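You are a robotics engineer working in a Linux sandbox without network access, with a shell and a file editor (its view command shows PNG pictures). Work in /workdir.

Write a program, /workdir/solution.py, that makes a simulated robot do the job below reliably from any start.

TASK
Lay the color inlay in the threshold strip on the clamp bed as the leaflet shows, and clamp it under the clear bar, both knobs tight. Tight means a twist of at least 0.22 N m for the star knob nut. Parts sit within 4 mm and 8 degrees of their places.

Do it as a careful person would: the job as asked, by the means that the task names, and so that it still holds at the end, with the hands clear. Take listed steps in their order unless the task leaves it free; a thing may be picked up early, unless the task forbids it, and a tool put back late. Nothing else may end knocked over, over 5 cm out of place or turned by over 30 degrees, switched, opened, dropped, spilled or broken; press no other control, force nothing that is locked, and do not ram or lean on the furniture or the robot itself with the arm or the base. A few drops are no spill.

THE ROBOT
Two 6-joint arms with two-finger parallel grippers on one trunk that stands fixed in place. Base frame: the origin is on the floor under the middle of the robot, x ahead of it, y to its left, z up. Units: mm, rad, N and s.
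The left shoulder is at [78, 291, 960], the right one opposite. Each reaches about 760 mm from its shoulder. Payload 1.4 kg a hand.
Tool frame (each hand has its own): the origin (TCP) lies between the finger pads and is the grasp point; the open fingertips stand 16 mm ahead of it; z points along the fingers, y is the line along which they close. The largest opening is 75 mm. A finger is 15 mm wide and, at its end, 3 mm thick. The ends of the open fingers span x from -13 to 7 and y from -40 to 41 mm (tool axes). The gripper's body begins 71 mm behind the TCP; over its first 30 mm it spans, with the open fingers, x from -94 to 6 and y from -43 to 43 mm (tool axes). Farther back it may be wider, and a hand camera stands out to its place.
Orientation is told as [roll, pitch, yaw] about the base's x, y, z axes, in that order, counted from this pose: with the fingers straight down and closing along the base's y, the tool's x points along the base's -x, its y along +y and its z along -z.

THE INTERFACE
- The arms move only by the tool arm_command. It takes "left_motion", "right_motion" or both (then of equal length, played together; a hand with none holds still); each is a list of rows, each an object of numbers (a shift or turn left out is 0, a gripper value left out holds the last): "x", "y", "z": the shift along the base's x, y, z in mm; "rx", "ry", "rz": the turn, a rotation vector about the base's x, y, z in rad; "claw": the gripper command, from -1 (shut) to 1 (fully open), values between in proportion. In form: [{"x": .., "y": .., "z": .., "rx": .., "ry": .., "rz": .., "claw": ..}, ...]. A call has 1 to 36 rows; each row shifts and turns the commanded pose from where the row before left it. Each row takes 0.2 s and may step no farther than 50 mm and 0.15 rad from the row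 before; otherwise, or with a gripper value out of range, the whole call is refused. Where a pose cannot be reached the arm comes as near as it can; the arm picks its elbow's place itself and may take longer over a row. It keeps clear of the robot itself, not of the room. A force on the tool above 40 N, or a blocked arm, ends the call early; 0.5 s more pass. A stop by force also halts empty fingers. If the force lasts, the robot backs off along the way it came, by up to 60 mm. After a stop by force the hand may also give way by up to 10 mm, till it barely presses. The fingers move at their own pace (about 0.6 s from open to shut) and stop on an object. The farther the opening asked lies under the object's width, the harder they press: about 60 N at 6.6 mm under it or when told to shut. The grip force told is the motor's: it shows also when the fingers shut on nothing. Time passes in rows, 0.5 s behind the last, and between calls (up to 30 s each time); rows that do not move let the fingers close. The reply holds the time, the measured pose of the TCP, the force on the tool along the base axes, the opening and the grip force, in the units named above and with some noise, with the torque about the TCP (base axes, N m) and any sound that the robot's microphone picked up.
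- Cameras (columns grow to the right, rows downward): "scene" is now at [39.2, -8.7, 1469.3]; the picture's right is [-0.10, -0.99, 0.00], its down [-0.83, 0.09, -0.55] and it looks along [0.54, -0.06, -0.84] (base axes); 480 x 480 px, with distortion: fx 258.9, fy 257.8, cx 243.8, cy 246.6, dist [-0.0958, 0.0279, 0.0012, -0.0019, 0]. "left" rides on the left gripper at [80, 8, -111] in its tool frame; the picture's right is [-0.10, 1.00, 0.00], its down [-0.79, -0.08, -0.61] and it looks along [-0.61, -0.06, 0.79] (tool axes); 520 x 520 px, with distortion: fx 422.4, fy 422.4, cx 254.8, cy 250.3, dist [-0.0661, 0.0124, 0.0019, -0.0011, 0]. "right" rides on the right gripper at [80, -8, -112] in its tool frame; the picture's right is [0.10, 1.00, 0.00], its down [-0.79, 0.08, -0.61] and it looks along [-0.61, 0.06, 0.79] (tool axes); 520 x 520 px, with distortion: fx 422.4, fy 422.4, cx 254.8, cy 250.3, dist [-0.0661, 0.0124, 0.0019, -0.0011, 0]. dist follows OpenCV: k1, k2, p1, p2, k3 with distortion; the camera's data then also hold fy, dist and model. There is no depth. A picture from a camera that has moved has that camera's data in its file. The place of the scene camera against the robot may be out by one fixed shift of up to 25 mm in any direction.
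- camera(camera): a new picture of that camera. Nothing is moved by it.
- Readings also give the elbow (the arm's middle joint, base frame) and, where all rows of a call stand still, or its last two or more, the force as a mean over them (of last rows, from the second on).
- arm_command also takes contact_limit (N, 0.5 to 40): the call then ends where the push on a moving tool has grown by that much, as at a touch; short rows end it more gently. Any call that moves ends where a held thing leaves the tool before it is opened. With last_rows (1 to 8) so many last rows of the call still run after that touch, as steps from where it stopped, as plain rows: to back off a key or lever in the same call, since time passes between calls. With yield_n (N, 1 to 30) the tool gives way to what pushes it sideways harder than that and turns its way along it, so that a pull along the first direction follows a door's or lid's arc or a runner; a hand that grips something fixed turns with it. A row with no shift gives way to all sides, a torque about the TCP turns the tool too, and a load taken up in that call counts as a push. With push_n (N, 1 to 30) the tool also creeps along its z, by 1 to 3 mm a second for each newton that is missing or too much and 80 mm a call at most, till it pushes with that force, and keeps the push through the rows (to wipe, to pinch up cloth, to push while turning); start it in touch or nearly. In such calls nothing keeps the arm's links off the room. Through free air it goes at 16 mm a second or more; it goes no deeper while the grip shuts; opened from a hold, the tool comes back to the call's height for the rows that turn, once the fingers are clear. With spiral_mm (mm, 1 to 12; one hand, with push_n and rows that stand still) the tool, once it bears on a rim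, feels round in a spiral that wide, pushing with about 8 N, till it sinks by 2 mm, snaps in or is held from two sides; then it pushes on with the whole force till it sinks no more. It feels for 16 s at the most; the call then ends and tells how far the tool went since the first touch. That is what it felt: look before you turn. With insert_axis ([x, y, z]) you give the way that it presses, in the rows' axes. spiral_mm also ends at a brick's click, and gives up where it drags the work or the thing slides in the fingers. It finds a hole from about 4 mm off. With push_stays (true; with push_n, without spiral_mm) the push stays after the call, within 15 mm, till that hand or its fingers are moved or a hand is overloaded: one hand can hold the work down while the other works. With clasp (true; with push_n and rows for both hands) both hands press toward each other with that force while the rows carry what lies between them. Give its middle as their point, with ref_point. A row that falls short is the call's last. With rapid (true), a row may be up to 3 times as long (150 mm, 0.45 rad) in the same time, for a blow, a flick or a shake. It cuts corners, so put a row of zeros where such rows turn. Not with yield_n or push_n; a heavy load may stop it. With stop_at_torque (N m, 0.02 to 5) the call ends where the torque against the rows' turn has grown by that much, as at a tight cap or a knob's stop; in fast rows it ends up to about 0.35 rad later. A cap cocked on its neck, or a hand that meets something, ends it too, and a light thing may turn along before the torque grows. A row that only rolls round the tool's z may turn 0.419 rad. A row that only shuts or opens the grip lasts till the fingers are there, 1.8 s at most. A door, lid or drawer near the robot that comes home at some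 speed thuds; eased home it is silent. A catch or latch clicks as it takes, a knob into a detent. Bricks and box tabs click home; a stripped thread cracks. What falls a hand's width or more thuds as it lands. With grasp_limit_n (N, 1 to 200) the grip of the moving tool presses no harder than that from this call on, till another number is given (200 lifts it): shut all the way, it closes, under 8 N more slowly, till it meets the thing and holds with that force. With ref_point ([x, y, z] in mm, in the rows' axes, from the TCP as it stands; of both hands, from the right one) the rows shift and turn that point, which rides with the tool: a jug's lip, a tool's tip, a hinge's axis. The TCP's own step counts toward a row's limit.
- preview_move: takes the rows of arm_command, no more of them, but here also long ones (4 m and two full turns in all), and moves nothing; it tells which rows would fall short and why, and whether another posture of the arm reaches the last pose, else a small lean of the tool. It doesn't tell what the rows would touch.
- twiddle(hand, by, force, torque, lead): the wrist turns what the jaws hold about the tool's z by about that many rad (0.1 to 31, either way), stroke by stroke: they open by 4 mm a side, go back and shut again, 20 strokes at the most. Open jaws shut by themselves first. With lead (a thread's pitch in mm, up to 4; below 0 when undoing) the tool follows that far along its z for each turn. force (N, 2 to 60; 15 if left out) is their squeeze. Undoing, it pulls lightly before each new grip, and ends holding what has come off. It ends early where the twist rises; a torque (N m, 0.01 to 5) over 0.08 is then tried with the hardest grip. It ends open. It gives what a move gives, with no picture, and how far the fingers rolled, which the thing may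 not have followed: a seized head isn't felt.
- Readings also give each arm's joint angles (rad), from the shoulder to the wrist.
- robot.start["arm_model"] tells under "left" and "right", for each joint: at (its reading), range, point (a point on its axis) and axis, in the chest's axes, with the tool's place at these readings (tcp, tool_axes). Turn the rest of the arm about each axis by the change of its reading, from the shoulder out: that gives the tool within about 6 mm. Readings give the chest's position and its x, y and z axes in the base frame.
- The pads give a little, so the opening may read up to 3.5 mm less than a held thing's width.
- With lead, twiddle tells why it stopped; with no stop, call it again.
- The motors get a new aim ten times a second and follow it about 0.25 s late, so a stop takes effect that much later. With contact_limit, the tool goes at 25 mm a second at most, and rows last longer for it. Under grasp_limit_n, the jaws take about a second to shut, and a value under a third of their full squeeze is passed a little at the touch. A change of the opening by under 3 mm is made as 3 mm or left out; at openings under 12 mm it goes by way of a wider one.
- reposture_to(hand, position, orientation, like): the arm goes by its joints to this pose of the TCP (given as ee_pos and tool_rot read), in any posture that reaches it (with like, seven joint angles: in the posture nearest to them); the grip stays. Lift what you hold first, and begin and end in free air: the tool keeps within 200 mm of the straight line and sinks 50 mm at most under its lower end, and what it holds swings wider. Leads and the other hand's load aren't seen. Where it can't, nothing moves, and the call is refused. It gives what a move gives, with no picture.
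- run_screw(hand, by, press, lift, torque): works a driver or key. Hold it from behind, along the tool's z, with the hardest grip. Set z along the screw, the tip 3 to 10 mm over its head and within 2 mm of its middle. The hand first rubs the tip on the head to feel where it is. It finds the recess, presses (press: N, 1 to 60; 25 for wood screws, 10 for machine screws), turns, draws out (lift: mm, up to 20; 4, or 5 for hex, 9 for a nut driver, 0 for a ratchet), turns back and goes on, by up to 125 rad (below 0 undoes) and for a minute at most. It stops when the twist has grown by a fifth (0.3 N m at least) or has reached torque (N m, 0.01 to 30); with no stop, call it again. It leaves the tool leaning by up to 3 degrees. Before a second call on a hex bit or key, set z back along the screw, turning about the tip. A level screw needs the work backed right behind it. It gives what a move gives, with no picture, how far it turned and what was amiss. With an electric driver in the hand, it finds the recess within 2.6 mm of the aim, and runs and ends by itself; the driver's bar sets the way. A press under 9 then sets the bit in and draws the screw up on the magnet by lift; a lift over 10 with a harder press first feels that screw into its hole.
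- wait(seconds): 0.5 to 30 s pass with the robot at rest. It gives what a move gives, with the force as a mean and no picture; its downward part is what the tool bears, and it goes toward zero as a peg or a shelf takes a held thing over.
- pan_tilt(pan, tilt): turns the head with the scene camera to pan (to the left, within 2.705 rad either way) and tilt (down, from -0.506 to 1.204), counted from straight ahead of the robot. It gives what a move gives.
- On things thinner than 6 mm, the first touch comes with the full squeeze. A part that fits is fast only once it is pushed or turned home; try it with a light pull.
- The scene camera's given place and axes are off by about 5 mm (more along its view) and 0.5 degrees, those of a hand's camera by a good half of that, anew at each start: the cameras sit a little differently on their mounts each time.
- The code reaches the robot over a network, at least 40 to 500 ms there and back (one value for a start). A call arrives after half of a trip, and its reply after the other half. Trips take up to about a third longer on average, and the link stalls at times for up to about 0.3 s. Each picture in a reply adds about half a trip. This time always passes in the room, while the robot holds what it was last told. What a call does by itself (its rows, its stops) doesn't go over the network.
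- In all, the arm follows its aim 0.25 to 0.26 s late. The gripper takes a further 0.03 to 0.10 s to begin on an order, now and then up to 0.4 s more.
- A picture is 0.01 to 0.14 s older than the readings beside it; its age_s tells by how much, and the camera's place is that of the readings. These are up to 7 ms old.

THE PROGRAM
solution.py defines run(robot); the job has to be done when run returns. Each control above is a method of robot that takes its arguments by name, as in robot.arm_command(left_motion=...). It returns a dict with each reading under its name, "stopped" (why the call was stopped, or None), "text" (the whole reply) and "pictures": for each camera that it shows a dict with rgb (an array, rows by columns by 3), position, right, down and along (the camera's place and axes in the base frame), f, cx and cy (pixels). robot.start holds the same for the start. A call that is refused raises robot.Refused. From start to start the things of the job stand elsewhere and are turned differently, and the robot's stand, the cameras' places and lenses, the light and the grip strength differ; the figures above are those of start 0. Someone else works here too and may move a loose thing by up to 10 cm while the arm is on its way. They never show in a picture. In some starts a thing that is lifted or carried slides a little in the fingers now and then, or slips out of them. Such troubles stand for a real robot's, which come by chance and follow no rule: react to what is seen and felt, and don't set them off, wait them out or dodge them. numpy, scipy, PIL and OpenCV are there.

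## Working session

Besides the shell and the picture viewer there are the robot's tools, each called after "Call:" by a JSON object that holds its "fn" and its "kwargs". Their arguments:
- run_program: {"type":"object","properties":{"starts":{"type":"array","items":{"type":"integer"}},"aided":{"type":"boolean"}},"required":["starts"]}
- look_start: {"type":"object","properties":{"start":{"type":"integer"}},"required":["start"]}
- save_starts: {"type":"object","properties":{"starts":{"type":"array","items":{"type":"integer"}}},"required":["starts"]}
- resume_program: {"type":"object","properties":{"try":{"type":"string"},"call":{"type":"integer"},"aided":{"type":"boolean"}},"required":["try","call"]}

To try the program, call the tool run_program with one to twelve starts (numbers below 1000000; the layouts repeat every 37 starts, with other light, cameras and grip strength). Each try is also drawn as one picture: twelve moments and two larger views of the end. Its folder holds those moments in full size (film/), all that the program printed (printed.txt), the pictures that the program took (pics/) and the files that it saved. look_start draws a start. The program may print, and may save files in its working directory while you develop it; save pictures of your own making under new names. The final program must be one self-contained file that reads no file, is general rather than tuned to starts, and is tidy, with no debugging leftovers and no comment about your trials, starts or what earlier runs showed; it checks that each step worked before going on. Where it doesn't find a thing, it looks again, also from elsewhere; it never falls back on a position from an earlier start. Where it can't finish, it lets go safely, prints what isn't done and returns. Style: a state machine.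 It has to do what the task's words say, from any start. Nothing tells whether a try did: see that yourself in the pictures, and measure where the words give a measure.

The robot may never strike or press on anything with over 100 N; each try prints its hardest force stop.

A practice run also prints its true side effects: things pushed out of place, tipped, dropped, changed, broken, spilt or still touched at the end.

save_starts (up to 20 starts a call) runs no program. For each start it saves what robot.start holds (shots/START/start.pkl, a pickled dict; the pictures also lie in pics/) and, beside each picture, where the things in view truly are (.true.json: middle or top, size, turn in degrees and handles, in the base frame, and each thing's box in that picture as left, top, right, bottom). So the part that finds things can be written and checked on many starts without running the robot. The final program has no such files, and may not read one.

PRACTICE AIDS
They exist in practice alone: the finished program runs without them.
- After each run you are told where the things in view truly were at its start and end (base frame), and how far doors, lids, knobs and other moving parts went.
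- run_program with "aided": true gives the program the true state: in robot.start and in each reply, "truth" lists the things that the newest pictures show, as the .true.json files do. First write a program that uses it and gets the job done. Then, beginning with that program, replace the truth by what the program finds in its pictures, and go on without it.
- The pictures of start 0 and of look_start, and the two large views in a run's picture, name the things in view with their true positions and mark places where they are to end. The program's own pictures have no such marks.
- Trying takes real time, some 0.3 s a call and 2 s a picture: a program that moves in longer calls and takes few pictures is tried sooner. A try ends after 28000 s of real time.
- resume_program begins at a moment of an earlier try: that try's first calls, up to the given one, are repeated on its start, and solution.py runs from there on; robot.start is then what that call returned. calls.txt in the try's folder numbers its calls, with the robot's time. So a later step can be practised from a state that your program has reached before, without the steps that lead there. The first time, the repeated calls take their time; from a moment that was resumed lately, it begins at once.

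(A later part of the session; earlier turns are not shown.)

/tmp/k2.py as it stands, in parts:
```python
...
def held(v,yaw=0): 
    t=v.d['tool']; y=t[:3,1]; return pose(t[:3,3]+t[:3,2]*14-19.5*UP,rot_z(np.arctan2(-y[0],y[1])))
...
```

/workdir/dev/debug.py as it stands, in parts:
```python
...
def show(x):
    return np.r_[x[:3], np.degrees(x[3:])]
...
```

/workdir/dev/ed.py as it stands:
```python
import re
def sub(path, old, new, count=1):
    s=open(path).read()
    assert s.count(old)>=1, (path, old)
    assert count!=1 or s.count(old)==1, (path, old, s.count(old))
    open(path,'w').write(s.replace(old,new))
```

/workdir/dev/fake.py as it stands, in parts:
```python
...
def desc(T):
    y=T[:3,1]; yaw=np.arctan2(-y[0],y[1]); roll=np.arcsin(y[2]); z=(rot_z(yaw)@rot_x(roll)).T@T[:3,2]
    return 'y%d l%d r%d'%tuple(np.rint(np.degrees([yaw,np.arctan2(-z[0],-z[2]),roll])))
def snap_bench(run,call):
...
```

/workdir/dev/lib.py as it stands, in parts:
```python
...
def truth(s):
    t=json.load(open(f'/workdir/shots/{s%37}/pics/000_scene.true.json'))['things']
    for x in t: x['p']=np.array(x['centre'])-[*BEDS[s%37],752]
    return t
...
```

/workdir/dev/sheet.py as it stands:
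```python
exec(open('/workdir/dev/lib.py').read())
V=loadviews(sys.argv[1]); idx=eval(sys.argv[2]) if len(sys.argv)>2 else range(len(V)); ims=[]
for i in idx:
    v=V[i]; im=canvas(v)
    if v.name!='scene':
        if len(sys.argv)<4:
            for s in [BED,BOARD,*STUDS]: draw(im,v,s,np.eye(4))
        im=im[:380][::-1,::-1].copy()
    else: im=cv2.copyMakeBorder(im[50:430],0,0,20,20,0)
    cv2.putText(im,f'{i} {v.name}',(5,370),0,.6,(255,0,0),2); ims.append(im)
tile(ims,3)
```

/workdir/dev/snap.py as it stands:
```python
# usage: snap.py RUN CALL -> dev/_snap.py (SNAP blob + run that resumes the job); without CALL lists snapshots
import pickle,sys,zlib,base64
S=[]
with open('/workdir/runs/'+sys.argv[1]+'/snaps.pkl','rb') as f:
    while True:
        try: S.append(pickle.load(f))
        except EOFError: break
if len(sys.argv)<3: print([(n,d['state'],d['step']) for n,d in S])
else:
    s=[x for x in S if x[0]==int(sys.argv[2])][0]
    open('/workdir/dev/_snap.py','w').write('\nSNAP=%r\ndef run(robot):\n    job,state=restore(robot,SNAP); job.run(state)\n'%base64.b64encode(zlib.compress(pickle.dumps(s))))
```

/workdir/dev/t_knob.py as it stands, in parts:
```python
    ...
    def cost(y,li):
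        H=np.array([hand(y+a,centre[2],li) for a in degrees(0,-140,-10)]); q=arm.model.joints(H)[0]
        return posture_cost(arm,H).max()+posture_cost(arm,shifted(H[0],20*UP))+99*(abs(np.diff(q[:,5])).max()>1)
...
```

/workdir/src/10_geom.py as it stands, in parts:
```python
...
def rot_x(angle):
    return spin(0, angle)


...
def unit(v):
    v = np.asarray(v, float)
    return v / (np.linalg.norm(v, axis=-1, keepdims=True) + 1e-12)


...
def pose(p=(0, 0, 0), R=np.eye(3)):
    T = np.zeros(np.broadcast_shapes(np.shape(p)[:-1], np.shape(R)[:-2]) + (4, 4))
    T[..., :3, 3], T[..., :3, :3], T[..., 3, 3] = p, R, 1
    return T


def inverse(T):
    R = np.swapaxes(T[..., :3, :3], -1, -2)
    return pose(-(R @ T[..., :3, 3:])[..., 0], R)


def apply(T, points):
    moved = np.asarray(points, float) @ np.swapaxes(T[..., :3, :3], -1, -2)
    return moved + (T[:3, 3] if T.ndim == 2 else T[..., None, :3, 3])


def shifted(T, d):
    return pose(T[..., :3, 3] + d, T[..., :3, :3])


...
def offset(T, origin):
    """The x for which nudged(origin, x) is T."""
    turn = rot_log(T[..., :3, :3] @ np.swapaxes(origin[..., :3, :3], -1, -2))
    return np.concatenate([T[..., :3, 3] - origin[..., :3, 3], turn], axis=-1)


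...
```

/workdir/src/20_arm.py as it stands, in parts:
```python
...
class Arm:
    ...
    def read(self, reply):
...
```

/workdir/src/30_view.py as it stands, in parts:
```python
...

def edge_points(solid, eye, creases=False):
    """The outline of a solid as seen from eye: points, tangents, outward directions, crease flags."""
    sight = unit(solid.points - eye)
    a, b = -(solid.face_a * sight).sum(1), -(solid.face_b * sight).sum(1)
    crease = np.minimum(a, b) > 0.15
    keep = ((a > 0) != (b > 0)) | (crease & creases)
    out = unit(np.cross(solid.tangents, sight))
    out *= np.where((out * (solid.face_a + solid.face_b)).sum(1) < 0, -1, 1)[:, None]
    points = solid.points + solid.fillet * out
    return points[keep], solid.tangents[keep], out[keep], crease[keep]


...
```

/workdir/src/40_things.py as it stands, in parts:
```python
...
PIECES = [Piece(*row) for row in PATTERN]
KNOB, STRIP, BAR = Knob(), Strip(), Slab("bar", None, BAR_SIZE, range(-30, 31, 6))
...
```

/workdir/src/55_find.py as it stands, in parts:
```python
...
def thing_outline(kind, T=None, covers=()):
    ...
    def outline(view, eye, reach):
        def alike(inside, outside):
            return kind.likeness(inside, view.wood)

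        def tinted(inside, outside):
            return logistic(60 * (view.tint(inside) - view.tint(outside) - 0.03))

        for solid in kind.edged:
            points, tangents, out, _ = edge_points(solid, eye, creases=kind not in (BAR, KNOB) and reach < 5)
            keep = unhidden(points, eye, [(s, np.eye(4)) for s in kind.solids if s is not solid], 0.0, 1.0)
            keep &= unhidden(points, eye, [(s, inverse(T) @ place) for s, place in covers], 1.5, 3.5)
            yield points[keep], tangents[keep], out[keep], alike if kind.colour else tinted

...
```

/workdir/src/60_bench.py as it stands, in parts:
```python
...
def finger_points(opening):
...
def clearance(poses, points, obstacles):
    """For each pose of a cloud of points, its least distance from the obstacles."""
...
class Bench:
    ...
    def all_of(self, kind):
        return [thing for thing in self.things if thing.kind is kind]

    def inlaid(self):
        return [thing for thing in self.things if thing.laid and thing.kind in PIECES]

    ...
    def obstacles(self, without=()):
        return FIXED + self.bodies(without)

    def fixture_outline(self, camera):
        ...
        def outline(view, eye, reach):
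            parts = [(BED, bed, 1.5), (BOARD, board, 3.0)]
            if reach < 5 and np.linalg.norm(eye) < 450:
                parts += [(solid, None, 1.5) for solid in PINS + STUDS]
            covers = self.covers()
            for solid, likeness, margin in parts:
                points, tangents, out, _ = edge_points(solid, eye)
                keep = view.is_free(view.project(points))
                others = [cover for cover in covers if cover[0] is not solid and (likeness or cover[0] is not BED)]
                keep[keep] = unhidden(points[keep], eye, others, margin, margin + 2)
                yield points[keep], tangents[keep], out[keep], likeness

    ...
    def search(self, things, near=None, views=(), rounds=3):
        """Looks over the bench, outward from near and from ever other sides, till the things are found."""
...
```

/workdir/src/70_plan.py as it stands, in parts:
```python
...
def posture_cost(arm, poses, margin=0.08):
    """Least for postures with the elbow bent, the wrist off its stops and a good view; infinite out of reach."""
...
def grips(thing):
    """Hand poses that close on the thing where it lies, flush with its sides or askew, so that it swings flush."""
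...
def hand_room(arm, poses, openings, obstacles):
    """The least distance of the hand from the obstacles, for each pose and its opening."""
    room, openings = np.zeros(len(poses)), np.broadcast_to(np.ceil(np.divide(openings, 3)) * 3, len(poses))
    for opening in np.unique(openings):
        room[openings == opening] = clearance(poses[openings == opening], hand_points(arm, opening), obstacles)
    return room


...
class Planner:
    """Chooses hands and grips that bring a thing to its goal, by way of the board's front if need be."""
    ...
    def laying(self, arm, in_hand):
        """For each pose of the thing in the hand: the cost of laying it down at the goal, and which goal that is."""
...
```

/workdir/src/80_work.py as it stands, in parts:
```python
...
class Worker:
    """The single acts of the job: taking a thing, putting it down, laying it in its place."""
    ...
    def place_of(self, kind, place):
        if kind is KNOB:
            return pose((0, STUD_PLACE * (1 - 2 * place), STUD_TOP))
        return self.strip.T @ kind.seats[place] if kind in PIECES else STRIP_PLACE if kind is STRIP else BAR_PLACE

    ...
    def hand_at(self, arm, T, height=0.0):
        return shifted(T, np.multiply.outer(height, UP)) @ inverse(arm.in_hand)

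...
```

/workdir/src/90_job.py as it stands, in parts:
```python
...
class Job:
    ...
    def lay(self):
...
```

```bash
cd /workdir && python3 - <<'E'
exec(open('dev/ed.py').read())
sub('src/30_view.py','''def edge_points(solid, eye, creases=False):
    """The outline of a solid as seen from eye: points, tangents, outward directions, crease flags."""
    sight = unit(solid.points - eye)
    a, b = -(solid.face_a * sight).sum(1), -(solid.face_b * sight).sum(1)
    crease = np.minimum(a, b) > 0.15
    keep = ((a > 0) != (b > 0)) | (crease & creases)
''','''def edge_points(solid, eye, creases=False, grazing=0.0):
    """The outline of a solid as seen from eye: points, tangents and outward directions.

    A face that is turned to the eye by less than grazing mirrors what is round it, and counts as hidden.
    """
    sight = unit(solid.points - eye)
    least, most = np.sort([-(face * sight).sum(1) for face in (solid.face_a, solid.face_b)], axis=0)
    keep = (most > grazing) & ((least <= grazing) | creases & (least > 0.15))
''')
sub('src/30_view.py','out[keep], crease[keep]','out[keep]')
sub('src/55_find.py','points, tangents, out, _ = edge_points(solid, eye, creases=kind not in (BAR, KNOB) and reach < 5)','points, tangents, out = edge_points(solid, eye, kind not in (BAR, KNOB) and reach < 5, 0.25 * (kind in PIECES))')
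sub('src/60_bench.py','points, tangents, out, _ = edge_points','points, tangents, out = edge_points')
E
cat > dev/laystat.py <<'E'
import re,sys,glob,numpy as np
for p in sorted(sum((glob.glob(f'runs/{a}/dbg.txt') for a in sys.argv[1:]),[])):
    L=open(p).read().split('\n'); i=0
    for i,l in enumerate(L):
        if l.startswith('STATE LAY') and 'piece' in l:
            j=i+1; P=[]
            while j<len(L) and not L[j].startswith('STATE'):
                if L[j].startswith('     press'): P.append([float(x) for x in re.search(r'\[(.*)\]',L[j]).group(1).split()])
                j+=1
            k=j+1; res=[]
            while k<len(L) and not L[k].startswith('STATE'):
                if 'lies' in L[k]: w=L[k].split(); res.append(f'{w[1]}/{w[4]}:{w[-1]}')
                if 'SETBACK' in L[k]: res.append('FAIL')
                k+=1
            print(p.split('/')[1][4:].ljust(8),l.split("'")[1][:5],l.split(',')[1][1],' | '.join('%5.1f %5.1f %5.1f'%tuple(x[:3]) for x in P),' ',*res)
E
python3 dev/laystat.py '036_*'
```

```text
start0   black 0  -0.5  -0.7   2.8 |  -1.1  -1.0  -0.2 |  -1.1  -0.6   0.2 |   0.4   1.2   0.6   0.97/1.0:0.19
start0   black 1   0.0  -0.7   0.1 |  -0.8   0.3  -0.8 |  -1.0  -0.6  -2.2 |  -0.1  -1.7  -2.0   0.93/1.0:0.29
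start0   pink  0  -0.7   0.5   1.2 |  -0.2  -0.0  -0.9 |  -0.9  -0.3  -1.1 |   0.2   1.0  -0.6   1.0/0.58:0.03
start0   pink  1  -1.2  -1.1   1.1 |  -1.2  -0.5   1.1 |  -0.7  -1.2  -2.2 |  -0.8  -1.5  -2.8   0.93/0.98:-0.08
start0   green 0  -0.2   0.9   2.5 |  -1.4   0.3   1.6 |  -1.3   0.0   1.3 |  -0.4   1.6   1.2   0.94/0.95:-0.05
start0   green 1  -1.5  -1.1  -2.1 |   0.0  -1.1  -0.4 |  -0.3  -0.8  -2.1 |   0.8  -1.9  -2.1   1.0/1.0:-0.08
start0   brown 0  -1.9  -0.9  -1.3 |  -0.9   0.8   0.6 |  -0.1  -0.0  -0.5 |   0.3   1.2  -0.3   0.95/1.0:0.21
start0   brown 1  -1.8  -0.6  -0.7 |   0.1   0.2  -0.5 |   0.1   0.2  -1.0 |   0.7  -1.8  -0.2   0.71/0.51:-0.28
start0   blue  0  -0.1  -0.6   0.9 |  -1.4  -1.2  -0.4 |  -0.9  -0.5  -1.2 |  -0.5   0.9  -0.6   1.0/1.0:0.33
start0   blue  1  -0.6  -1.5   2.0 |  -1.0  -1.2   0.9 |  -0.8  -1.0  -0.2   1.0/0.95:0.02
start10  black 0  -1.2  -0.2   0.9 |  -0.3  -0.2  -0.2 |  -1.3  -0.1  -1.3 |  -0.4   2.0  -0.6   0.93/1.0:0.18
start10  black 1  -0.1  -0.3   1.4 |  -1.7  -0.1   0.3 |  -1.8  -0.1  -0.5 |  -0.7  -0.9  -0.7   0.91/1.0:0.3
start10  pink  0  -1.8   1.0  -1.2 |  -0.3  -0.9  -0.7 |  -2.1  -1.4  -1.4 |  -0.4  -0.1  -0.3   0.93/0.88:0.14
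start10  pink  1   0.4   0.3   2.1 |  -0.5  -0.4   0.7 |  -1.1  -0.9  -1.2 |   0.1  -1.2  -1.0   0.94/0.97:1.02
start10  green 0  -0.2   0.8   1.9 |  -0.1  -1.4   0.5 |  -1.4  -2.1  -1.0 |  -0.3   3.2  -0.5   0.71/0.53:-0.05
start10  green 1   0.2  -0.3   1.1 |  -0.6  -1.7  -0.5 |  -0.9  -1.2  -1.3 |   0.0  -1.5  -1.1   1.0/0.98:0.62
start10  brown 0  -0.5  -0.8   1.6 |  -0.9   0.2   2.4 |  -1.3   0.5  -2.1 |  -0.7   1.4  -1.2   0.88/0.97:1.1
start10  brown 1  -0.7  -0.3   0.8 |  -0.5   0.9  -0.2 |  -0.8   1.7  -1.2 |   0.4  -1.3   0.4   1.0/0.93:1.17
start10  blue  0   0.1   0.7   0.9 |  -0.2  -0.8   1.2 |  -2.0  -1.9  -0.9 |   0.0   1.4   1.3   0.9/0.9:1.0
start10  blue  1   0.1   0.0  11.9 |   0.1  -0.8   7.5 |  -0.6  -0.7   4.9 |  -0.5  -1.0   6.0 |   0.5  -1.0   4.3   0.93/1.0:5.1
start16  black 0  -0.7   0.4   1.1 |  -1.0  -0.1   0.8 |  -1.2  -0.5  -0.6 |  -0.2   1.8  -0.7   0.91/1.0:0.35
start16  black 1  -1.4  -0.7   0.4 |  -3.0   0.0  -0.6 |  -1.6  -0.2  -2.0 |   0.3  -4.6  -1.4   0.94/0.94:0.14
start16  pink  0  -0.3   0.8  -0.0 |  -1.0  -0.5  -1.2 |  -1.3   0.2  -1.0 |   0.1   1.5  -2.1   1.0/0.94:0.35
start16  pink  1  -1.7  -1.1  -2.7 |   0.5  -1.9  -2.3 |  -0.5  -0.9  -3.6 |   1.1  -3.5  -2.9   0.88/0.93:0.1
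start16  green 0  -0.5   1.3   0.7 |  -0.8   0.3  -0.1 |  -1.5  -1.2   0.7 |  -0.2  -0.6   0.8   0.94/0.98:3.61
start16  green 1   0.8  -0.7   3.1 |  -2.0  -1.7   3.1 |  -1.0  -1.5   2.0 |   0.9  -3.2   1.7   1.0/0.95:1.71
start16  brown 0  -0.1   0.0   1.2 |  -1.3   1.0   0.8 |   0.0  -0.3  -0.3 |   1.3  -1.5   1.5   0.98/1.0:1.55
start16  brown 1  -2.4   0.7  -3.0 |  -0.8   1.8  -1.6 |   0.8   0.8  -1.8 |   2.1  -3.9  -0.1   0.98/0.98:0.85
start16  blue  0  -0.5  -1.0   0.8 |  -0.7  -2.0  -1.1 |   1.0  -2.1  -2.0 |   2.7  -2.0  -0.8   0.91/1.0:1.07
start16  blue  1  -1.8  -1.2  -1.6 |  -1.0  -0.6   0.6 |   0.7  -0.5  -2.1   0.9/0.98:0.88
start17  black 0  -0.9   0.6   2.0 |  -1.6  -0.1   0.0 |  -1.1  -0.2   0.5 |  -0.3   1.5   0.3   0.93/0.8:0.1
start17  black 1  -0.7  -0.5   1.7 |  -1.8  -0.1  -0.3 |  -1.5  -1.4  -0.4 |  -0.1  -1.7  -0.4   0.94/0.98:0.04
start17  pink  0  -0.6  -0.2   1.1 |  -0.4  -0.4  -1.1 |  -0.8  -1.5  -0.7 |   0.6   1.1   0.2   1.0/0.96:0.12
start17  pink  1  -0.7  -0.8   1.4 |  -1.2  -0.8  -0.3 |  -1.9  -0.1  -0.7 |   0.1  -1.5  -0.5   0.98/1.0:-0.02
start17  green 0  -0.7   0.4   0.5 |  -1.5  -0.6  -0.9 |  -1.6  -1.2  -1.1 |  -0.4   1.5  -0.4   0.73/0.79:-0.08
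start17  green 1  -1.1  -0.4   0.7 |  -1.3  -0.8  -1.1 |  -1.5  -0.1  -1.2 |   0.2  -2.5  -1.2   0.92/0.96:0.18
start17  brown 0  -0.9   0.7   0.9 |  -0.5   1.1  -1.4 |  -1.2   0.2  -1.2 |   0.7   2.0  -1.0   0.73/0.71:0.17
start17  brown 1  -1.1  -1.0   0.8 |  -1.1   0.8  -1.0 |  -1.3   1.2  -1.2 |   0.7  -1.0  -0.5   0.9/0.94:1.0
start17  blue  0  -1.9   1.8  -1.3 |  -1.3   0.3  -0.8 |  -1.2  -0.2  -1.2 |   0.5   2.4  -1.2   0.98/0.94:0.27
start17  blue  1  -1.5   1.3  -2.1 |  -0.5  -0.2  -1.9 |  -1.1  -1.6  -1.6   1.0/0.95:1.9
start4   black 0  -1.1   0.7   1.5 |  -1.9   0.2   0.0 |  -2.7  -1.8  -0.7 |  -1.8   1.5  -0.2   0.88/0.83:0.41
start4   black 1  -0.7   0.2   1.2 |  -1.6   0.2  -0.8 |  -2.0   0.7  -0.3 |  -0.1  -1.9  -0.4   0.85/0.83:0.2
start4   pink  0  -0.1   0.2   1.6 |  -0.8   0.1  -0.5 |  -1.2  -0.8  -0.2 |   0.4   1.5  -0.2   0.94/0.97:0.12
start4   pink  1   0.3   0.1   1.7 |  -0.9  -1.4  -0.5 |  -2.4  -3.0   0.1 |  -1.2  -0.8   0.4   0.87/0.67:0.14
start4   green 0  -1.2   0.3   1.2 |  -1.2  -0.2  -0.6 |  -1.3  -1.3  -0.6 |  -0.1   1.8  -0.6   0.97/0.89:-0.15
start4   green 1  -1.3  -0.7  -0.6 |  -1.4  -1.5  -0.5 |  -1.6  -0.5   0.9 |   0.3   0.2   1.0   0.86/0.94:2.42
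start4   brown 0  -0.7  -0.0   1.0 |  -1.5  -0.2  -0.4 |  -2.3   0.3  -1.3 |  -1.2   1.1  -1.1   0.81/0.85:1.87
start4   brown 1  -1.7  -1.6  -1.1 |  -1.1  -0.1  -1.2 |  -1.4   0.7  -1.0 |  -0.3  -1.8  -0.4   0.94/1.0:-0.14
start4   blue  0  -0.1   0.0   1.6 |  -0.7  -1.0  -0.2 |  -1.1  -1.2   0.1 |   0.3   1.6  -0.1   0.91/0.92:0.04
start4   blue  1  -0.8  -0.0   1.2 |  -1.5  -0.5   0.2 |  -1.2   0.4   2.3   0.78/1.0:3.64
start6   black 0  -0.2  -0.3   2.5 |  -1.9  -0.4   0.7 |  -0.7   1.0   0.2 |   0.5   0.6   0.6   0.94/1.0:0.75
start6   black 1  -0.6  -0.3   0.9 |  -0.9   0.5  -0.5 |  -1.4   0.6  -1.3 |  -0.1  -0.8  -0.2   0.94/1.0:1.02
start6   pink  0   0.2   0.8   0.8 |  -1.7  -0.7  -1.0 |   0.0  -0.1  -0.9 |   0.7   0.3  -0.9   1.0/0.93:1.83
start6   pink  1  -0.1   1.1   0.7 |   0.7   0.4  -0.3 |  -0.2   0.8  -1.7 |   1.0  -1.6  -0.0   1.0/0.93:1.25
start6   green 0  -1.0   0.4   2.7 |  -1.4  -1.1   1.9 |  -0.5   0.5   0.9 |   0.9   2.0   1.4   0.94/0.98:0.91
start6   green 1  -0.3  -0.1   1.8 |  -2.3  -0.7   1.2 |  -3.3  -0.7   0.3 |  -0.4  -1.6  -0.7   1.0/1.0:-0.07
start6   brown 0   0.8   0.6   1.7 |  -1.0   1.2   0.8 |  -1.1   1.6  -0.0 |  -1.3  -1.0   0.1   1.0/1.0:0.08
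start6   brown 1   0.2   1.3   4.2 |  -2.0   1.4   4.6 |  -3.7   1.8   2.1 |  -2.9   4.5   3.2   0.53/1.0:5.84 0.43/0.87:5.7 0.74/0.9:5.35 FAIL
start7   black 0  -0.6   1.6   0.7 |  -0.5   0.4  -1.2 |  -1.2   0.3  -2.0 |  -0.1   1.3  -1.4   0.93/0.98:0.16
start7   black 1  -1.6   0.1  -0.6 |  -0.4   0.3  -0.8 |  -0.4   0.4  -0.4 |  -0.2  -2.1   1.1   0.94/0.82:0.23
start7   pink  0  -1.2   1.1   0.5 |  -1.0  -0.4  -0.9 |  -1.5   0.6  -0.9 |  -0.4   1.5  -2.3   0.98/0.95:-1.28
start7   pink  1   0.5   0.5   1.5 |  -1.0  -1.2  -0.8 |  -1.2  -1.5  -1.9 |   0.0  -0.8  -1.3   0.81/0.95:-1.19
start7   green 0  -1.0   0.3   0.7 |  -0.6  -0.9  -0.3 |  -2.1  -1.1  -2.1 |  -1.0   1.4  -1.7   1.0/1.0:0.33
start7   green 1  -1.0  -1.0  -1.9 |   0.5  -1.1  -1.4 |  -0.1  -0.6  -2.2 |   1.1  -2.9  -0.4   1.0/0.95:0.15
start7   brown 0   0.3   0.1   1.2 |  -0.6   1.7  -0.7 |  -2.1   0.8  -3.0 |  -0.8   1.9  -0.0   0.93/0.98:0.02
start7   brown 1  -0.9  -0.6  -0.9 |  -0.5   0.4  -1.9 |  -0.9   0.5  -2.4 |  -0.8  -2.7   0.5   0.9/0.98:0.06
start7   blue  0   1.0  -0.4   0.5 |  -1.1  -0.4  -1.7 |  -0.9   0.2  -1.8 |  -0.6   1.5  -1.1   1.0/0.98:0.08
start7   blue  1  -1.4  -0.8  -0.1 |  -0.6  -1.2   0.0 |  -1.2  -0.3   1.1   1.0/0.98:0.81
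start9   black 0  -2.0   1.1  -3.4 | -10.6   1.6  -2.2 |  -8.3   1.1  -4.5 |   1.4   9.3  -0.2   0.29/0.44:0.23 0.1/0.3:0.24 0.12/0.4:0.83 FAIL
start9   black 0  -0.2   0.2   0.5 |  -0.8  -0.7  -1.0 |  -1.3  -0.1  -1.8 |   0.2   1.3  -1.4   0.88/1.0:1.49
start9   black 1  -2.5  -1.3  -6.4 |  -1.3  -0.4  -4.7 |  -2.1  -1.3  -6.7 |   1.6  -7.8  -0.6   0.37/0.68:2.44 0.51/0.73:-2.73 0.75/0.88:-2.06
start9   pink  0   0.5   0.5   1.8 |  -1.5  -0.9  -0.3 |  -1.5   0.6  -0.8 |  -1.2   1.6  -0.4   1.0/0.63:-0.17
start9   pink  1  -0.6  -0.9   0.9 |  -0.3  -1.2  -0.8 |  -0.9  -0.8  -1.5 |   0.4  -5.3  -0.5   0.38/0.71:0.48 0.48/0.46:-2.39 0.37/0.48:4.61 FAIL
```

```bash
cd /workdir && grep -n "STATE LAY ('brown piece', 1)" runs/036_start6/dbg.txt | head -3; awk '/STATE LAY \(.brown piece., 1\)/{f=1} f' runs/036_start6/dbg.txt | grep -v '^     move' | grep -v 'STATE CHOOSE\|STATE FIND\|STATE RECOVER' | cut -c1-140 | head -110
```

```text
501:STATE LAY ('brown piece', 1) call 452 t=988 cpu=61 rss=1192
STATE LAY ('brown piece', 1) call 452 t=988 cpu=61 rss=1192
  gap 4.5 0.25 10.89
look 87 right (0.97, 83) at [ -1.4 -20.7  72.6] moved [ 0.5  0.1 -0.1 -0.  -0.  -0. ]
  inlay 0.92 193 [-0.4  0.3  0.2  0.  -0.  -0.2]
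  held 0.85 17 moved [-0.  -0.1  0.  -0.2 -0.  -0. ] opening 29.5
     press [ 0.2  1.3  4.2  0.   0.4 -0.1]
     press [-2.   1.4  4.6  0.3 -0.2  0.6]
     press [-3.7  1.8  2.1 -0.2  0.2  0.5]
     press [-2.9  4.5  3.2  0.   0.1  0.5]
STATE CHECK ('brown piece', 1) call 468 t=1020 cpu=62 rss=1192
look 88 right (0.9, 125) at [ -2.8 -20.2 105.4] moved [-0.   0.7  0.1  0.1 -0.   0.1]
  inlay 0.86 277 [-0.4  0.4  0.1 -0.   0.  -0.1]
  lies 0.53 18 riding 1.0 42 True slide 5.84
look 89 right (0.98, 57) at [-22.8 -37.   99.8] moved [ 0.5  0.3  0.   0.  -0.   0. ]
  inlay 0.64 330 [-0.2  0.7 -0.2 -0.  -0.  -0. ]
  lies 0.43 18 riding 0.87 46 True slide 5.7
look 90 right (0.9, 152) at [-36.9 -21.7  89.4] moved [-0.   0.8  0.9  0.4  0.4  0.2]
  inlay 0.75 275 [-0.5  1.5  0.7 -0.  -0.  -0.1]
  lies 0.74 23 riding 0.9 38 True slide 5.35
SETBACK the brown piece does not lie in its place
look 91 right (0.89, 388) at [-153.4  -34.   210.5] moved [-0.5  0.7  0.1 -0.  -0.   0.1]
  found brown piece 14.94 0.92 [ -4.6 -31.9  38.1] 92.45 8.81
STATE TAKE ('brown piece', 1) call 483 t=1055 cpu=67 rss=1192
plan brown piece right 12.88 y71 l-36 r-1 [ -7.4 -38.8  52.4] 54.28
look 92 right (0.89, 216) at [ -7.9 -40.1  99.5] moved [-0.  -0.2  0.1  0.   0.  -0. ]
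  found brown piece 9.11 0.69 [-3.2 14.5 47.2] -103.43 7.77
plan brown piece left 10.31 y77 l-6 r-18 [-8.  13.6 61.1] 43.29
look 93 left (0.98, 176) at [-21.7  18.2 106. ] moved [ 1.2 -0.2  0.3 -0.  -0.1 -0.1]
  found brown piece 5.74 0.64 [-4.8 25.3 49.3] 22.63 8.38
plan brown piece right 7.44 y22 l-42 r4 [-11.4  21.3  65.7] 41.6
look 94 right (1.0, 113) at [ -5.   16.6 111.8] moved [ 0.2  0.4  0.2  0.  -0.   0. ]
SETBACK the brown piece is not where it was
look 95 left (0.99, 430) at [-129.8   40.   234.6] moved [-1.1 -0.8  0.3 -0.1 -0.  -0. ]
  found brown piece 15.56 0.93 [ -4.2 -31.6  38. ] 91.52 8.78
STATE TAKE ('brown piece', 1) call 496 t=1120 cpu=91 rss=1192
plan brown piece right 12.92 y70 l-36 r-1 [ -7.  -38.5  52.3] 54.31
look 96 right (0.89, 220) at [ -4.8 -44.1 100.4] moved [ 0.4 -0.7 -0.2  0.   0.  -0.1]
  found brown piece 7.47 0.65 [-3.1 14.9 47.1] -105.35 8.6
plan brown piece left 10.45 y75 l0 r-19 [-7.7 14.9 60.4] 43.27
look 97 left (0.99, 159) at [-18.7  22.5 104.4] moved [ 0.5 -0.   0.1  0.1 -0.  -0.1]
SETBACK the brown piece is not where it was
look 98 left (0.97, 419) at [-123.    30.4  230. ] moved [-1.6 -1.2 -0.1 -0.   0.  -0.1]
  found brown piece 14.98 0.92 [ -4.2 -31.4  38.1] 91.91 8.89
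STATE TAKE ('brown piece', 1) call 506 t=1161 cpu=103 rss=1192
plan brown piece right 12.88 y70 l-36 r-1 [ -7.  -38.3  52.4] 54.29
look 99 right (0.86, 205) at [ -3.2 -44.7  99.8] moved [ 0.4 -0.7 -0.3 -0.   0.  -0. ]
  found brown piece 10.5 0.72 [-3.1 14.4 47. ] -103.73 7.99
plan brown piece left 10.77 y76 l6 r-18 [-7.5 15.1 60.9] 43.3
look 100 left (0.98, 151) at [-21.3  25.5 106.4] moved [ 0.  -1.3  0.   0.1 -0.1 -0.2]
  found brown piece 5.11 0.64 [-4.4 28.9 50. ] 21.3 10.47
plan brown piece right 7.45 y21 l-42 r3 [-11.2  25.3  68.2] 41.6
look 101 right (1.0, 111) at [ -5.9  19.  116.6] moved [ 0.3 -0.1  0.2  0.  -0.  -0. ]
  found brown piece 6.3 0.63 [-16.7  30.6  48.7] 94.91 172.71
plan brown piece left 24.32 y95 l30 r2 [-16.4  35.1  66.8] 41.6
look 102 left (0.9, 93) at [-14.7  40.4 115.4] moved [-0.3 -0.4 -0.1  0.   0.1  0. ]
  found brown piece 20.81 0.96 [ -3.3 -31.3  38.5] 91.31 10.74
     press [-1.   0.7 -0.9  0.3  0.3 -0. ]
     press [-1.2  0.1 -1.2  0.   0.2  0. ]
  at grip [-1.5 -0.2 -0.2  0.   0.3 -0.1]
  closed 0.0 [-1.9 -0.2 -0.9  0.   0.3  0. ]
SETBACK the grip on the brown piece missed
STATE TAKE ('brown piece', 1) call 533 t=1255 cpu=124 rss=1192
plan brown piece right 13.24 y69 l-36 r1 [ -5.8 -38.3  52.8] 54.31
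look 103 right (0.92, 231) at [ -3.9 -44.4 100.1] moved [ 0.1 -0.6 -0.4 -0.1  0.1 -0. ]
  found brown piece 6.04 0.62 [-3.2 14.9 47.1] -105.72 8.75
plan brown piece left 10.44 y74 l0 r-19 [-7.9 14.9 60.4] 43.27
look 104 left (1.0, 172) at [-19.8  22.9 108.4] moved [ 0.3  0.5 -0.5  0.1  0.   0. ]
SETBACK the brown piece is not where it was
look 105 left (0.96, 412) at [-123.1   31.1  230.7] moved [-1.6 -0.9  0.4 -0.   0.  -0.1]
  found brown piece 15.09 0.92 [ -4.2 -31.5  38.1] 91.59 8.94
STATE TAKE ('brown piece', 1) call 543 t=1296 cpu=140 rss=1192
plan brown piece right 12.94 y70 l-36 r-1 [ -7.  -38.4  52.3] 54.31
look 106 right (0.89, 220) at [ -5.1 -42.  102. ] moved [ 0.1 -0.5  0.   0.   0.  -0.1]
  found brown piece 9.77 0.71 [-3.3 14.6 47.3] -103.14 7.97
plan brown piece left 10.25 y77 l-6 r-18 [-8.1 13.7 61.2] 43.3
look 107 left (0.99, 180) at [-21.4  24.4 109. ] moved [ 0.2  0.1 -0.1  0.   0.  -0. ]
SETBACK the brown piece is not where it was
look 108 left (0.97, 423) at [-122.7   32.2  231.5] moved [-1.1 -0.6  0.4 -0.  -0.  -0.1]
  found brown piece 15.34 0.93 [ -4.2 -31.3  38.1] 92.09 8.93
STATE TAKE ('brown piece', 1) call 553 t=1340 cpu=156 rss=1192
plan brown piece right 12.89 y70 l-36 r-1 [ -7.  -38.2  52.4] 54.29
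look 109 right (0.9, 222) at [ -5.8 -41.7 100.6] moved [ 0.3 -0.8 -0.3 -0.   0.  -0.1]
  found brown piece 9.94 0.71 [-3.2 14.4 47.2] -103.34 7.93
plan brown piece left 10.25 y77 l-6 r-18 [-8.  13.6 61.1] 43.3
look 110 left (0.99, 173) at [-20.3  20.6 110.9] moved [0.2 0.4 0.  0.  0.  0. ]
  found brown piece 5.44 0.63 [-4.6 25.6 49.5] 22.52 9.5
plan brown piece right 7.42 y22 l-42 r4 [-11.2  21.6  67.6] 41.6
look 111 right (0.98, 112) at [ -6.9  13.8 116.7] moved [ 0.2  0.3  0.2  0.  -0.   0. ]
SETBACK the brown piece is not where it was
look 112 left (0.97, 425) at [-124.2   39.6  235.1] moved [-0.8 -0.6  0.1 -0.1 -0.   0. ]
  found brown piece 15.51 0.92 [ -4.3 -31.5  38.1] 91.83 8.98
STATE TAKE ('brown piece', 1) call 567 t=1412 cpu=182 rss=1192
plan brown piece right 12.88 y70 l-36 r-1 [ -7.1 -38.4  52.4] 54.29
look 113 right (0.89, 219) at [ -5.2 -43.7 100.6] moved [ 0.1 -0.3 -0.1 -0.1  0.   0. ]
  found brown piece 10.09 0.72 [-3.1 14.6 47.1] -104.35 8.16
plan brown piece left 10.79 y76 l6 r-18 [-7.6 15.4 61. ] 43.28
look 114 left (0.99, 145) at [-21.2  22.5 107.2] moved [ 0.6  0.3 -0.1  0.1 -0.  -0. ]
  found brown piece 5.1 0.64 [-4.2 28.3 49.6] 23.35 9.61
plan brown piece right 7.38 y23 l-42 r5 [-10.7  24.   66. ] 41.6
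look 115 right (1.0, 114) at [ -5.3  17.2 113.4] moved [-0.6  1.2  0.1  0.   0.   0.1]
SETBACK the brown piece is not where it was
look 116 left (0.97, 423) at [-126.8   40.   235.3] moved [-0.6 -0.4  0.2 -0.  -0.  -0. ]
  found brown piece 15.39 0.89 [ -3.3 -31.5  38.2] 92.63 3.09
STATE TAKE ('brown piece', 1) call 581 t=1487 cpu=210 rss=1192
plan brown piece right 10.63 y-87 l30 r7 [ -5.4 -33.7  55.8] 43.32
look 117 right (0.92, 100) at [-10.4 -42.  104.6] moved [ 0.3 -0.2 -0.1 -0.  -0.  -0. ]
  found brown piece 16.95 0.91 [ -2.9 -31.9  39.3] 90.44 1.23
plan brown piece right 5.89 y-90 l42 r1 [ -3.3 -20.5  57.8] 41.6
     press [ 0.1  1.4  1.4  0.1 -0.1 -0.1]
     press [-1.   0.4 -1.3 -0.   0.3  0.1]
```

```bash
cd /workdir && python3 dev/sheet.py runs/036_start6 "[87,88,89,91,92,117]" plain; python3 dev/snap.py 036_start6 | sed -n '/45[0-9]/,/51[0-9]/p' | head -20
```

```text
[(43, 'CHOOSE', None), (43, 'FIND', 0), (43, 'TAKE', 0), (58, 'LAY', 0), (79, 'CHOOSE', 0), (79, 'FIND', 1), (79, 'TAKE', 1), (101, 'FIND', 1), (101, 'TAKE', 1), (112, 'LAY', 1), (129, 'CHOOSE', 1), (129, 'FIND', 2), (129, 'TAKE', 2), (141, 'LAY', 2), (156, 'CHOOSE', 2), (156, 'FIND', 3), (156, 'TAKE', 3), (178, 'FIND', 3), (178, 'TAKE', 3), (190, 'LAY', 3), (208, 'CHOOSE', 3), (208, 'FIND', 4), (208, 'TAKE', 4), (229, 'FIND', 4), (229, 'TAKE', 4), (244, 'LAY', 4), (260, 'CHOOSE', 4), (260, 'FIND', 5), (260, 'TAKE', 5), (283, 'FIND', 5), (283, 'TAKE', 5), (294, 'LAY', 5), (311, 'CHOOSE', 5), (311, 'FIND', 6), (311, 'TAKE', 6), (337, 'FIND', 6), (337, 'TAKE', 6), (348, 'LAY', 6), (365, 'CHOOSE', 6), (365, 'FIND', 7), (365, 'TAKE', 7), (386, 'FIND', 7), (386, 'TAKE', 7), (399, 'LAY', 7), (419, 'CHOOSE', 7), (419, 'FIND', 8), (419, 'TAKE', 8), (442, 'FIND', 8), (442, 'TAKE', 8), (452, 'LAY', 8),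 (474, 'RECOVER', 8), (481, 'CHOOSE', 8), (481, 'FIND', 8), (483, 'TAKE', 8), (491, 'RECOVER', 8), (493, 'CHOOSE', 8), (493, 'FIND', 8), (496, 'TAKE', 8), (502, 'RECOVER', 8), (504, 'CHOOSE', 8), (504, 'FIND', 8), (506, 'TAKE', 8), (531, 'RECOVER', 8), (533, 'CHOOSE', 8), (533, 'FIND', 8), (533, 'TAKE', 8), (539, 'RECOVER', 8), (541, 'CHOOSE', 8), (541, 'FIND', 8), (543, 'TAKE', 8), (549, 'RECOVER', 8), (551, 'CHOOSE', 8), (551, 'FIND', 8), (553, 'TAKE', 8), (562, 'RECOVER', 8), (564, 'CHOOSE', 8), (564, 'FIND', 8), (567, 'TAKE', 8), (576, 'RECOVER', 8), (578, 'CHOOSE', 8), (578, 'FIND', 8), (581, 'TAKE', 8), (603, 'FIND', 8), (611, 'TAKE', 8), (613, 'RECOVER', 8)]
```

View /tmp/m.png

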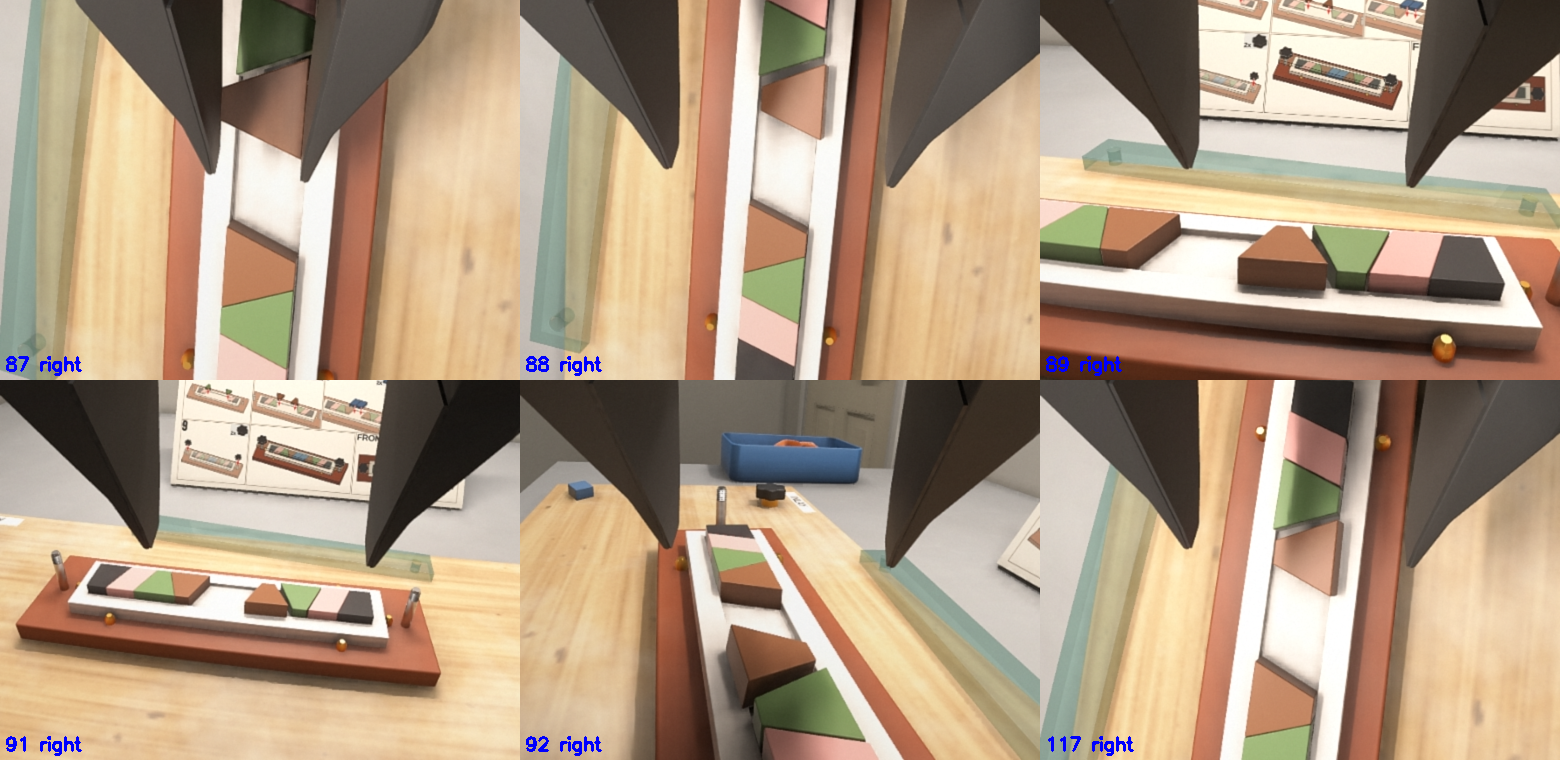

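```bash
cd /workdir && cat > /tmp/a.py <<'E'
exec(open('/workdir/dev/fake.py').read())
b=snap_bench('036_start6',483); w=Worker(b)
th=[t for t in b.all_of(PIECES[3]) if not t.laid][0]
print(show(offset(th.T,w.place_of(PIECES[3],1))))
p=Planner(b,th,w.place_of(PIECES[3],1))
o=grips(th); in_hand=inverse(o.T)@o.swung; k=np.nonzero(o.fit_to_lay)[0]
for arm in b.arms:
    pc=posture_cost(arm,o.T[k]); room=hand_room(arm,o.T[k],o.opening[k],b.obstacles([th])); lay=p.laying(arm,in_hand[k])[0]
    room2=hand_room(arm,o.T[k],o.opening[k],b.obstacles([th,*b.inlaid()]))
    tot=o.cost[k]+pc+lay
    for j in np.argsort(tot)[:8]: print(arm.name,desc(o.T[k[j]]),'own %.1f post %.1f lay %.1f room %.1f %.1f'%(o.cost[k[j]],pc[j],lay[j],room[j],room2[j]))
# the lay itself
b=snap_bench('036_start6',452); w=Worker(b); arm=[a for a in b.arms if a.held][0]; kind=arm.held.kind
goal=w.place_of(PIECES[3],1); seat=inverse(w.strip.T)@goal; inward=-np.sign(seat[0,3])*np.eye(3)[0]; near_side=-np.sign(goal[0,1])
def hand(height, slide=4.5, aside=2.5, tip=math.radians(4.5)):
    across = -near_side * aside
    T = shifted(seat, slide * inward) @ pose((kind.slant * across, across, height), rot_x(-near_side * tip))
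    return w.hand_at(arm, w.strip.T @ T)
print(desc(hand(0,0,0,0)), hand(0,0,0,0)[:3,3], inverse(arm.in_hand)[:3,3])
for T in (hand(5),hand(1),hand(1.2,aside=-.5),hand(0,aside=-.5,tip=0),hand(0,0,0,0)):
    print([round(float(clearance(T,finger_points(29.6),[(s,t.T) for s in t.kind.solids])),1) for t in [w.strip]+b.inlaid()], apply(T,finger_points(29.6))[:,2].min())
E
python3 /tmp/a.py
```

```text
[-5.   4.8  2.4  1.3  8.7  2.7]
left y93 l-54 r9 own 0.6 post inf lay inf room 3.3 3.3
left y93 l-54 r9 own 0.1 post inf lay inf room 1.6 1.6
left y93 l-54 r9 own 0.9 post inf lay inf room -1.2 -1.2
left y93 l-54 r9 own 0.5 post inf lay inf room 3.3 3.3
left y93 l-54 r9 own 0.0 post inf lay inf room 1.6 1.6
left y93 l-54 r9 own 0.8 post inf lay inf room -1.1 -1.1
left y93 l-54 r9 own 0.6 post inf lay inf room 3.4 3.4
left y93 l-54 r9 own 0.1 post inf lay inf room 1.7 1.7
right y93 l-54 r9 own 0.6 post inf lay 3.7 room 3.3 3.3
right y93 l-54 r9 own 0.1 post inf lay 3.8 room 1.6 1.6
right y93 l-54 r9 own 0.9 post inf lay 7.0 room -1.2 -1.2
right y93 l-54 r9 own 0.5 post inf lay 3.8 room 3.3 3.3
right y93 l-54 r9 own 0.0 post inf lay 3.8 room 1.6 1.6
right y93 l-54 r9 own 0.8 post inf lay 5.6 room -1.1 -1.1
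right y93 l-54 r9 own 0.6 post inf lay 3.8 room 3.4 3.4
right y93 l-54 r9 own 0.1 post inf lay 3.8 room 1.7 1.7
y-90 l42 r0 [ -1.1 -27.6  53.3] [10.2  0.2 24.1]
[2.8, 0.7, 60.0, 46.2, 23.5, 60.0, 6.3, 5.0] 32.71039800147723
[-1.2, -0.2, 60.0, 46.2, 23.5, 60.0, 2.3, 1.0] 28.71039895754512
[-1.0, 1.6, 60.0, 46.2, 25.7, 60.0, 2.5, 1.6] 28.909406548658293
[-1.1, 0.2, 60.0, 46.6, 25.3, 60.0, 2.5, 0.4] 30.845551106313934
[1.1, 0.2, 60.0, 50.8, 29.1, 60.0, 2.5, 0.4] 30.842613763106456
```

```bash
cd /workdir && awk '/STATE TAKE \(.brown piece/{f=1} /STATE TAKE \(.blue piece/{f=0} f' runs/036_start17/dbg.txt | grep -v '^     move\|^     press\|^look\|at grip' | grep -v 'STATE CHOOSE\|STATE FIND\|STATE RECOVER' | cut -c1-120 | head -64; python3 - <<'E'
exec(open('/workdir/dev/lib.py').read())
for t in truth(17):
    if 'brown' in t['name']: print(t['name'],t['p'],t['yaw'],t['tilt'])
E
```

```text
STATE TAKE ('brown piece', 0) call 263 t=560 cpu=35 rss=793
plan brown piece right 3.67 y-12 l-18 r0 [  57.6 -285.5   23.9] 41.6
  found brown piece 18.1 0.98 [  61.6 -286.5    6.1] -12.95 0.0
plan brown piece right 3.68 y-13 l-18 r0 [  57.3 -285.6   23.9] 41.6
  closed 29.3 [ 1.4  0.4  1.1  0.1 -0.3  0.1]
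  held 0.95 37 moved [ 0.4  0.6 -1.   0.8  0.3  0.1] opening 29.3
STATE SHIFT ('brown piece', 0) call 275 t=585 cpu=37 rss=793
stage 0.79 y30 l-19 r1 [-124.1  -46.4   24.1] 0.0
  found brown piece 16.51 0.93 [-124.8  -47.     6.1] 30.05 0.01
STATE TAKE ('brown piece', 0) call 285 t=604 cpu=37 rss=793
plan brown piece left 0.33 y-150 l12 r0 [-125.2  -47.3   23.8] 41.6
  found brown piece 16.56 0.95 [-125.2  -46.8    6.1] 31.05 0.01
plan brown piece left 0.34 y-149 l12 r0 [-125.6  -47.    23.9] 41.6
  closed 29.3 [ 0.3 -0.1  0.5  0.4  0.1  0.3]
  held 1.0 36 moved [ 0.3  0.1 -0.8 -0.4  0.8 -0.1] opening 29.3
STATE LAY ('brown piece', 0) call 297 t=632 cpu=38 rss=793
  gap 4.5 0.25 10.89
  inlay 0.82 137 [-0.5 -0.3  0.1 -0.  -0.   0.1]
  held 0.83 29 moved [-0.1 -0.1  0.4 -0.2  1.1 -0. ] opening 29.3
STATE CHECK ('brown piece', 0) call 317 t=680 cpu=39 rss=793
  inlay 0.92 259 [-0.4 -0.2  0.2  0.1 -0.  -0. ]
  lies 0.73 38 riding 0.71 37 False slide 0.17
STATE TAKE ('brown piece', 1) call 318 t=680 cpu=40 rss=793
plan brown piece right 3.46 y-40 l0 r16 [-201.6 -334.    15.1] 41.6
  found brown piece 14.52 0.88 [-199.  -331.8   -1.8] -44.68 17.58
plan brown piece right 3.46 y-42 l0 r12 [-202.3 -333.6   14.6] 41.6
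  closed 29.6 [-1.4 -0.2  0.5  0.   0.1  0. ]
  held 0.69 20 moved [ -6.5   0.2   3.5  -0.2 -13.1  -0.5] opening 29.6
STATE SHIFT ('brown piece', 1) call 330 t=706 cpu=42 rss=793
stage 0.99 y-90 l26 r0 [-123.  -182.8   28.6] 0.0
  found brown piece 15.68 0.93 [-124.7 -178.     6.1] -90.29 0.0
STATE TAKE ('brown piece', 1) call 340 t=724 cpu=43 rss=793
plan brown piece right 0.78 y90 l18 r0 [-124.7 -176.2   24. ] 41.6
  found brown piece 16.2 0.94 [-124.6 -178.1    6. ] -89.41 0.01
plan brown piece right 0.82 y91 l18 r0 [-124.6 -176.3   24. ] 41.6
  closed 29.3 [ 3.5  2.6  3.   0.3 -0.4 -0. ]
  held 1.0 40 moved [ 0.5 -3.7  0.3 -0.2  2.1 -0.2] opening 29.3
STATE SHIFT ('brown piece', 1) call 352 t=750 cpu=46 rss=1204
stage 0.87 y-90 l16 r-1 [-121.6 -184.    27.3] 0.0
  found brown piece 14.93 0.9 [-120.3 -180.     6. ] 90.0 0.01
STATE TAKE ('brown piece', 1) call 363 t=778 cpu=46 rss=1204
plan brown piece right 0.79 y-90 l18 r0 [-120.3 -181.9   24. ] 41.6
  found brown piece 14.33 0.89 [-120.2 -180.     6. ] 90.05 0.0
plan brown piece right 0.78 y-90 l18 r0 [-120.2 -181.9   24. ] 41.6
  closed 29.6 [ 0.3 -0.4 -0.2 -0.   0.1 -0. ]
  held 0.94 34 moved [ 0.3  0.3  0.  -0.4  1.3 -0.5] opening 29.6
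STATE SHIFT ('brown piece', 1) call 373 t=793 cpu=47 rss=1204
stage 0.88 y-90 l17 r-1 [-121.8 -182.    23.8] 0.0
  found brown piece 15.25 0.91 [-122.8 -181.     6.1] 91.12 0.0
STATE TAKE ('brown piece', 1) call 383 t=808 cpu=47 rss=1204
plan brown piece right 0.78 y-89 l18 r0 [-122.8 -182.9   24. ] 41.6
  found brown piece 14.07 0.88 [-122.7 -180.9    6. ] 89.71 0.0
plan brown piece right 0.81 y-90 l18 r0 [-122.8 -182.7   24. ] 41.6
  closed 29.3 [-0.4 -0.1  0.7  0.3 -0.   0. ]
  held 0.97 35 moved [ 0.3 -0.3  0.3 -0.3  0.9 -0.9] opening 29.3
STATE SHIFT ('brown piece', 1) call 394 t=825 cpu=48 rss=1204
stage 0.88 y-90 l17 r-1 [-121.8 -182.    25. ] 0.0
  found brown piece 14.64 0.9 [-122.4 -179.8    6. ] 90.45 0.01
STATE TAKE ('brown piece', 1) call 404 t=839 cpu=49 rss=1204
plan brown piece right 0.78 y-90 l18 r0 [-122.4 -181.7   24. ] 41.6
  found brown piece 14.17 0.88 [-122.5 -179.9    6. ] 90.38 0.01
plan brown piece right 0.79 y-90 l18 r0 [-122.5 -181.7   24. ] 41.6
  closed 29.6 [-0.5  0.1 -0.6  0.2  0.1  0.1]
  held 0.94 34 moved [ 0.5 -0.5  0.3 -0.4  1.1 -0.9] opening 29.6
brown inlay piece [  61. -286.    6.] 167.0 0
brown inlay piece [-197. -331.   -2.] 133.0 23
```

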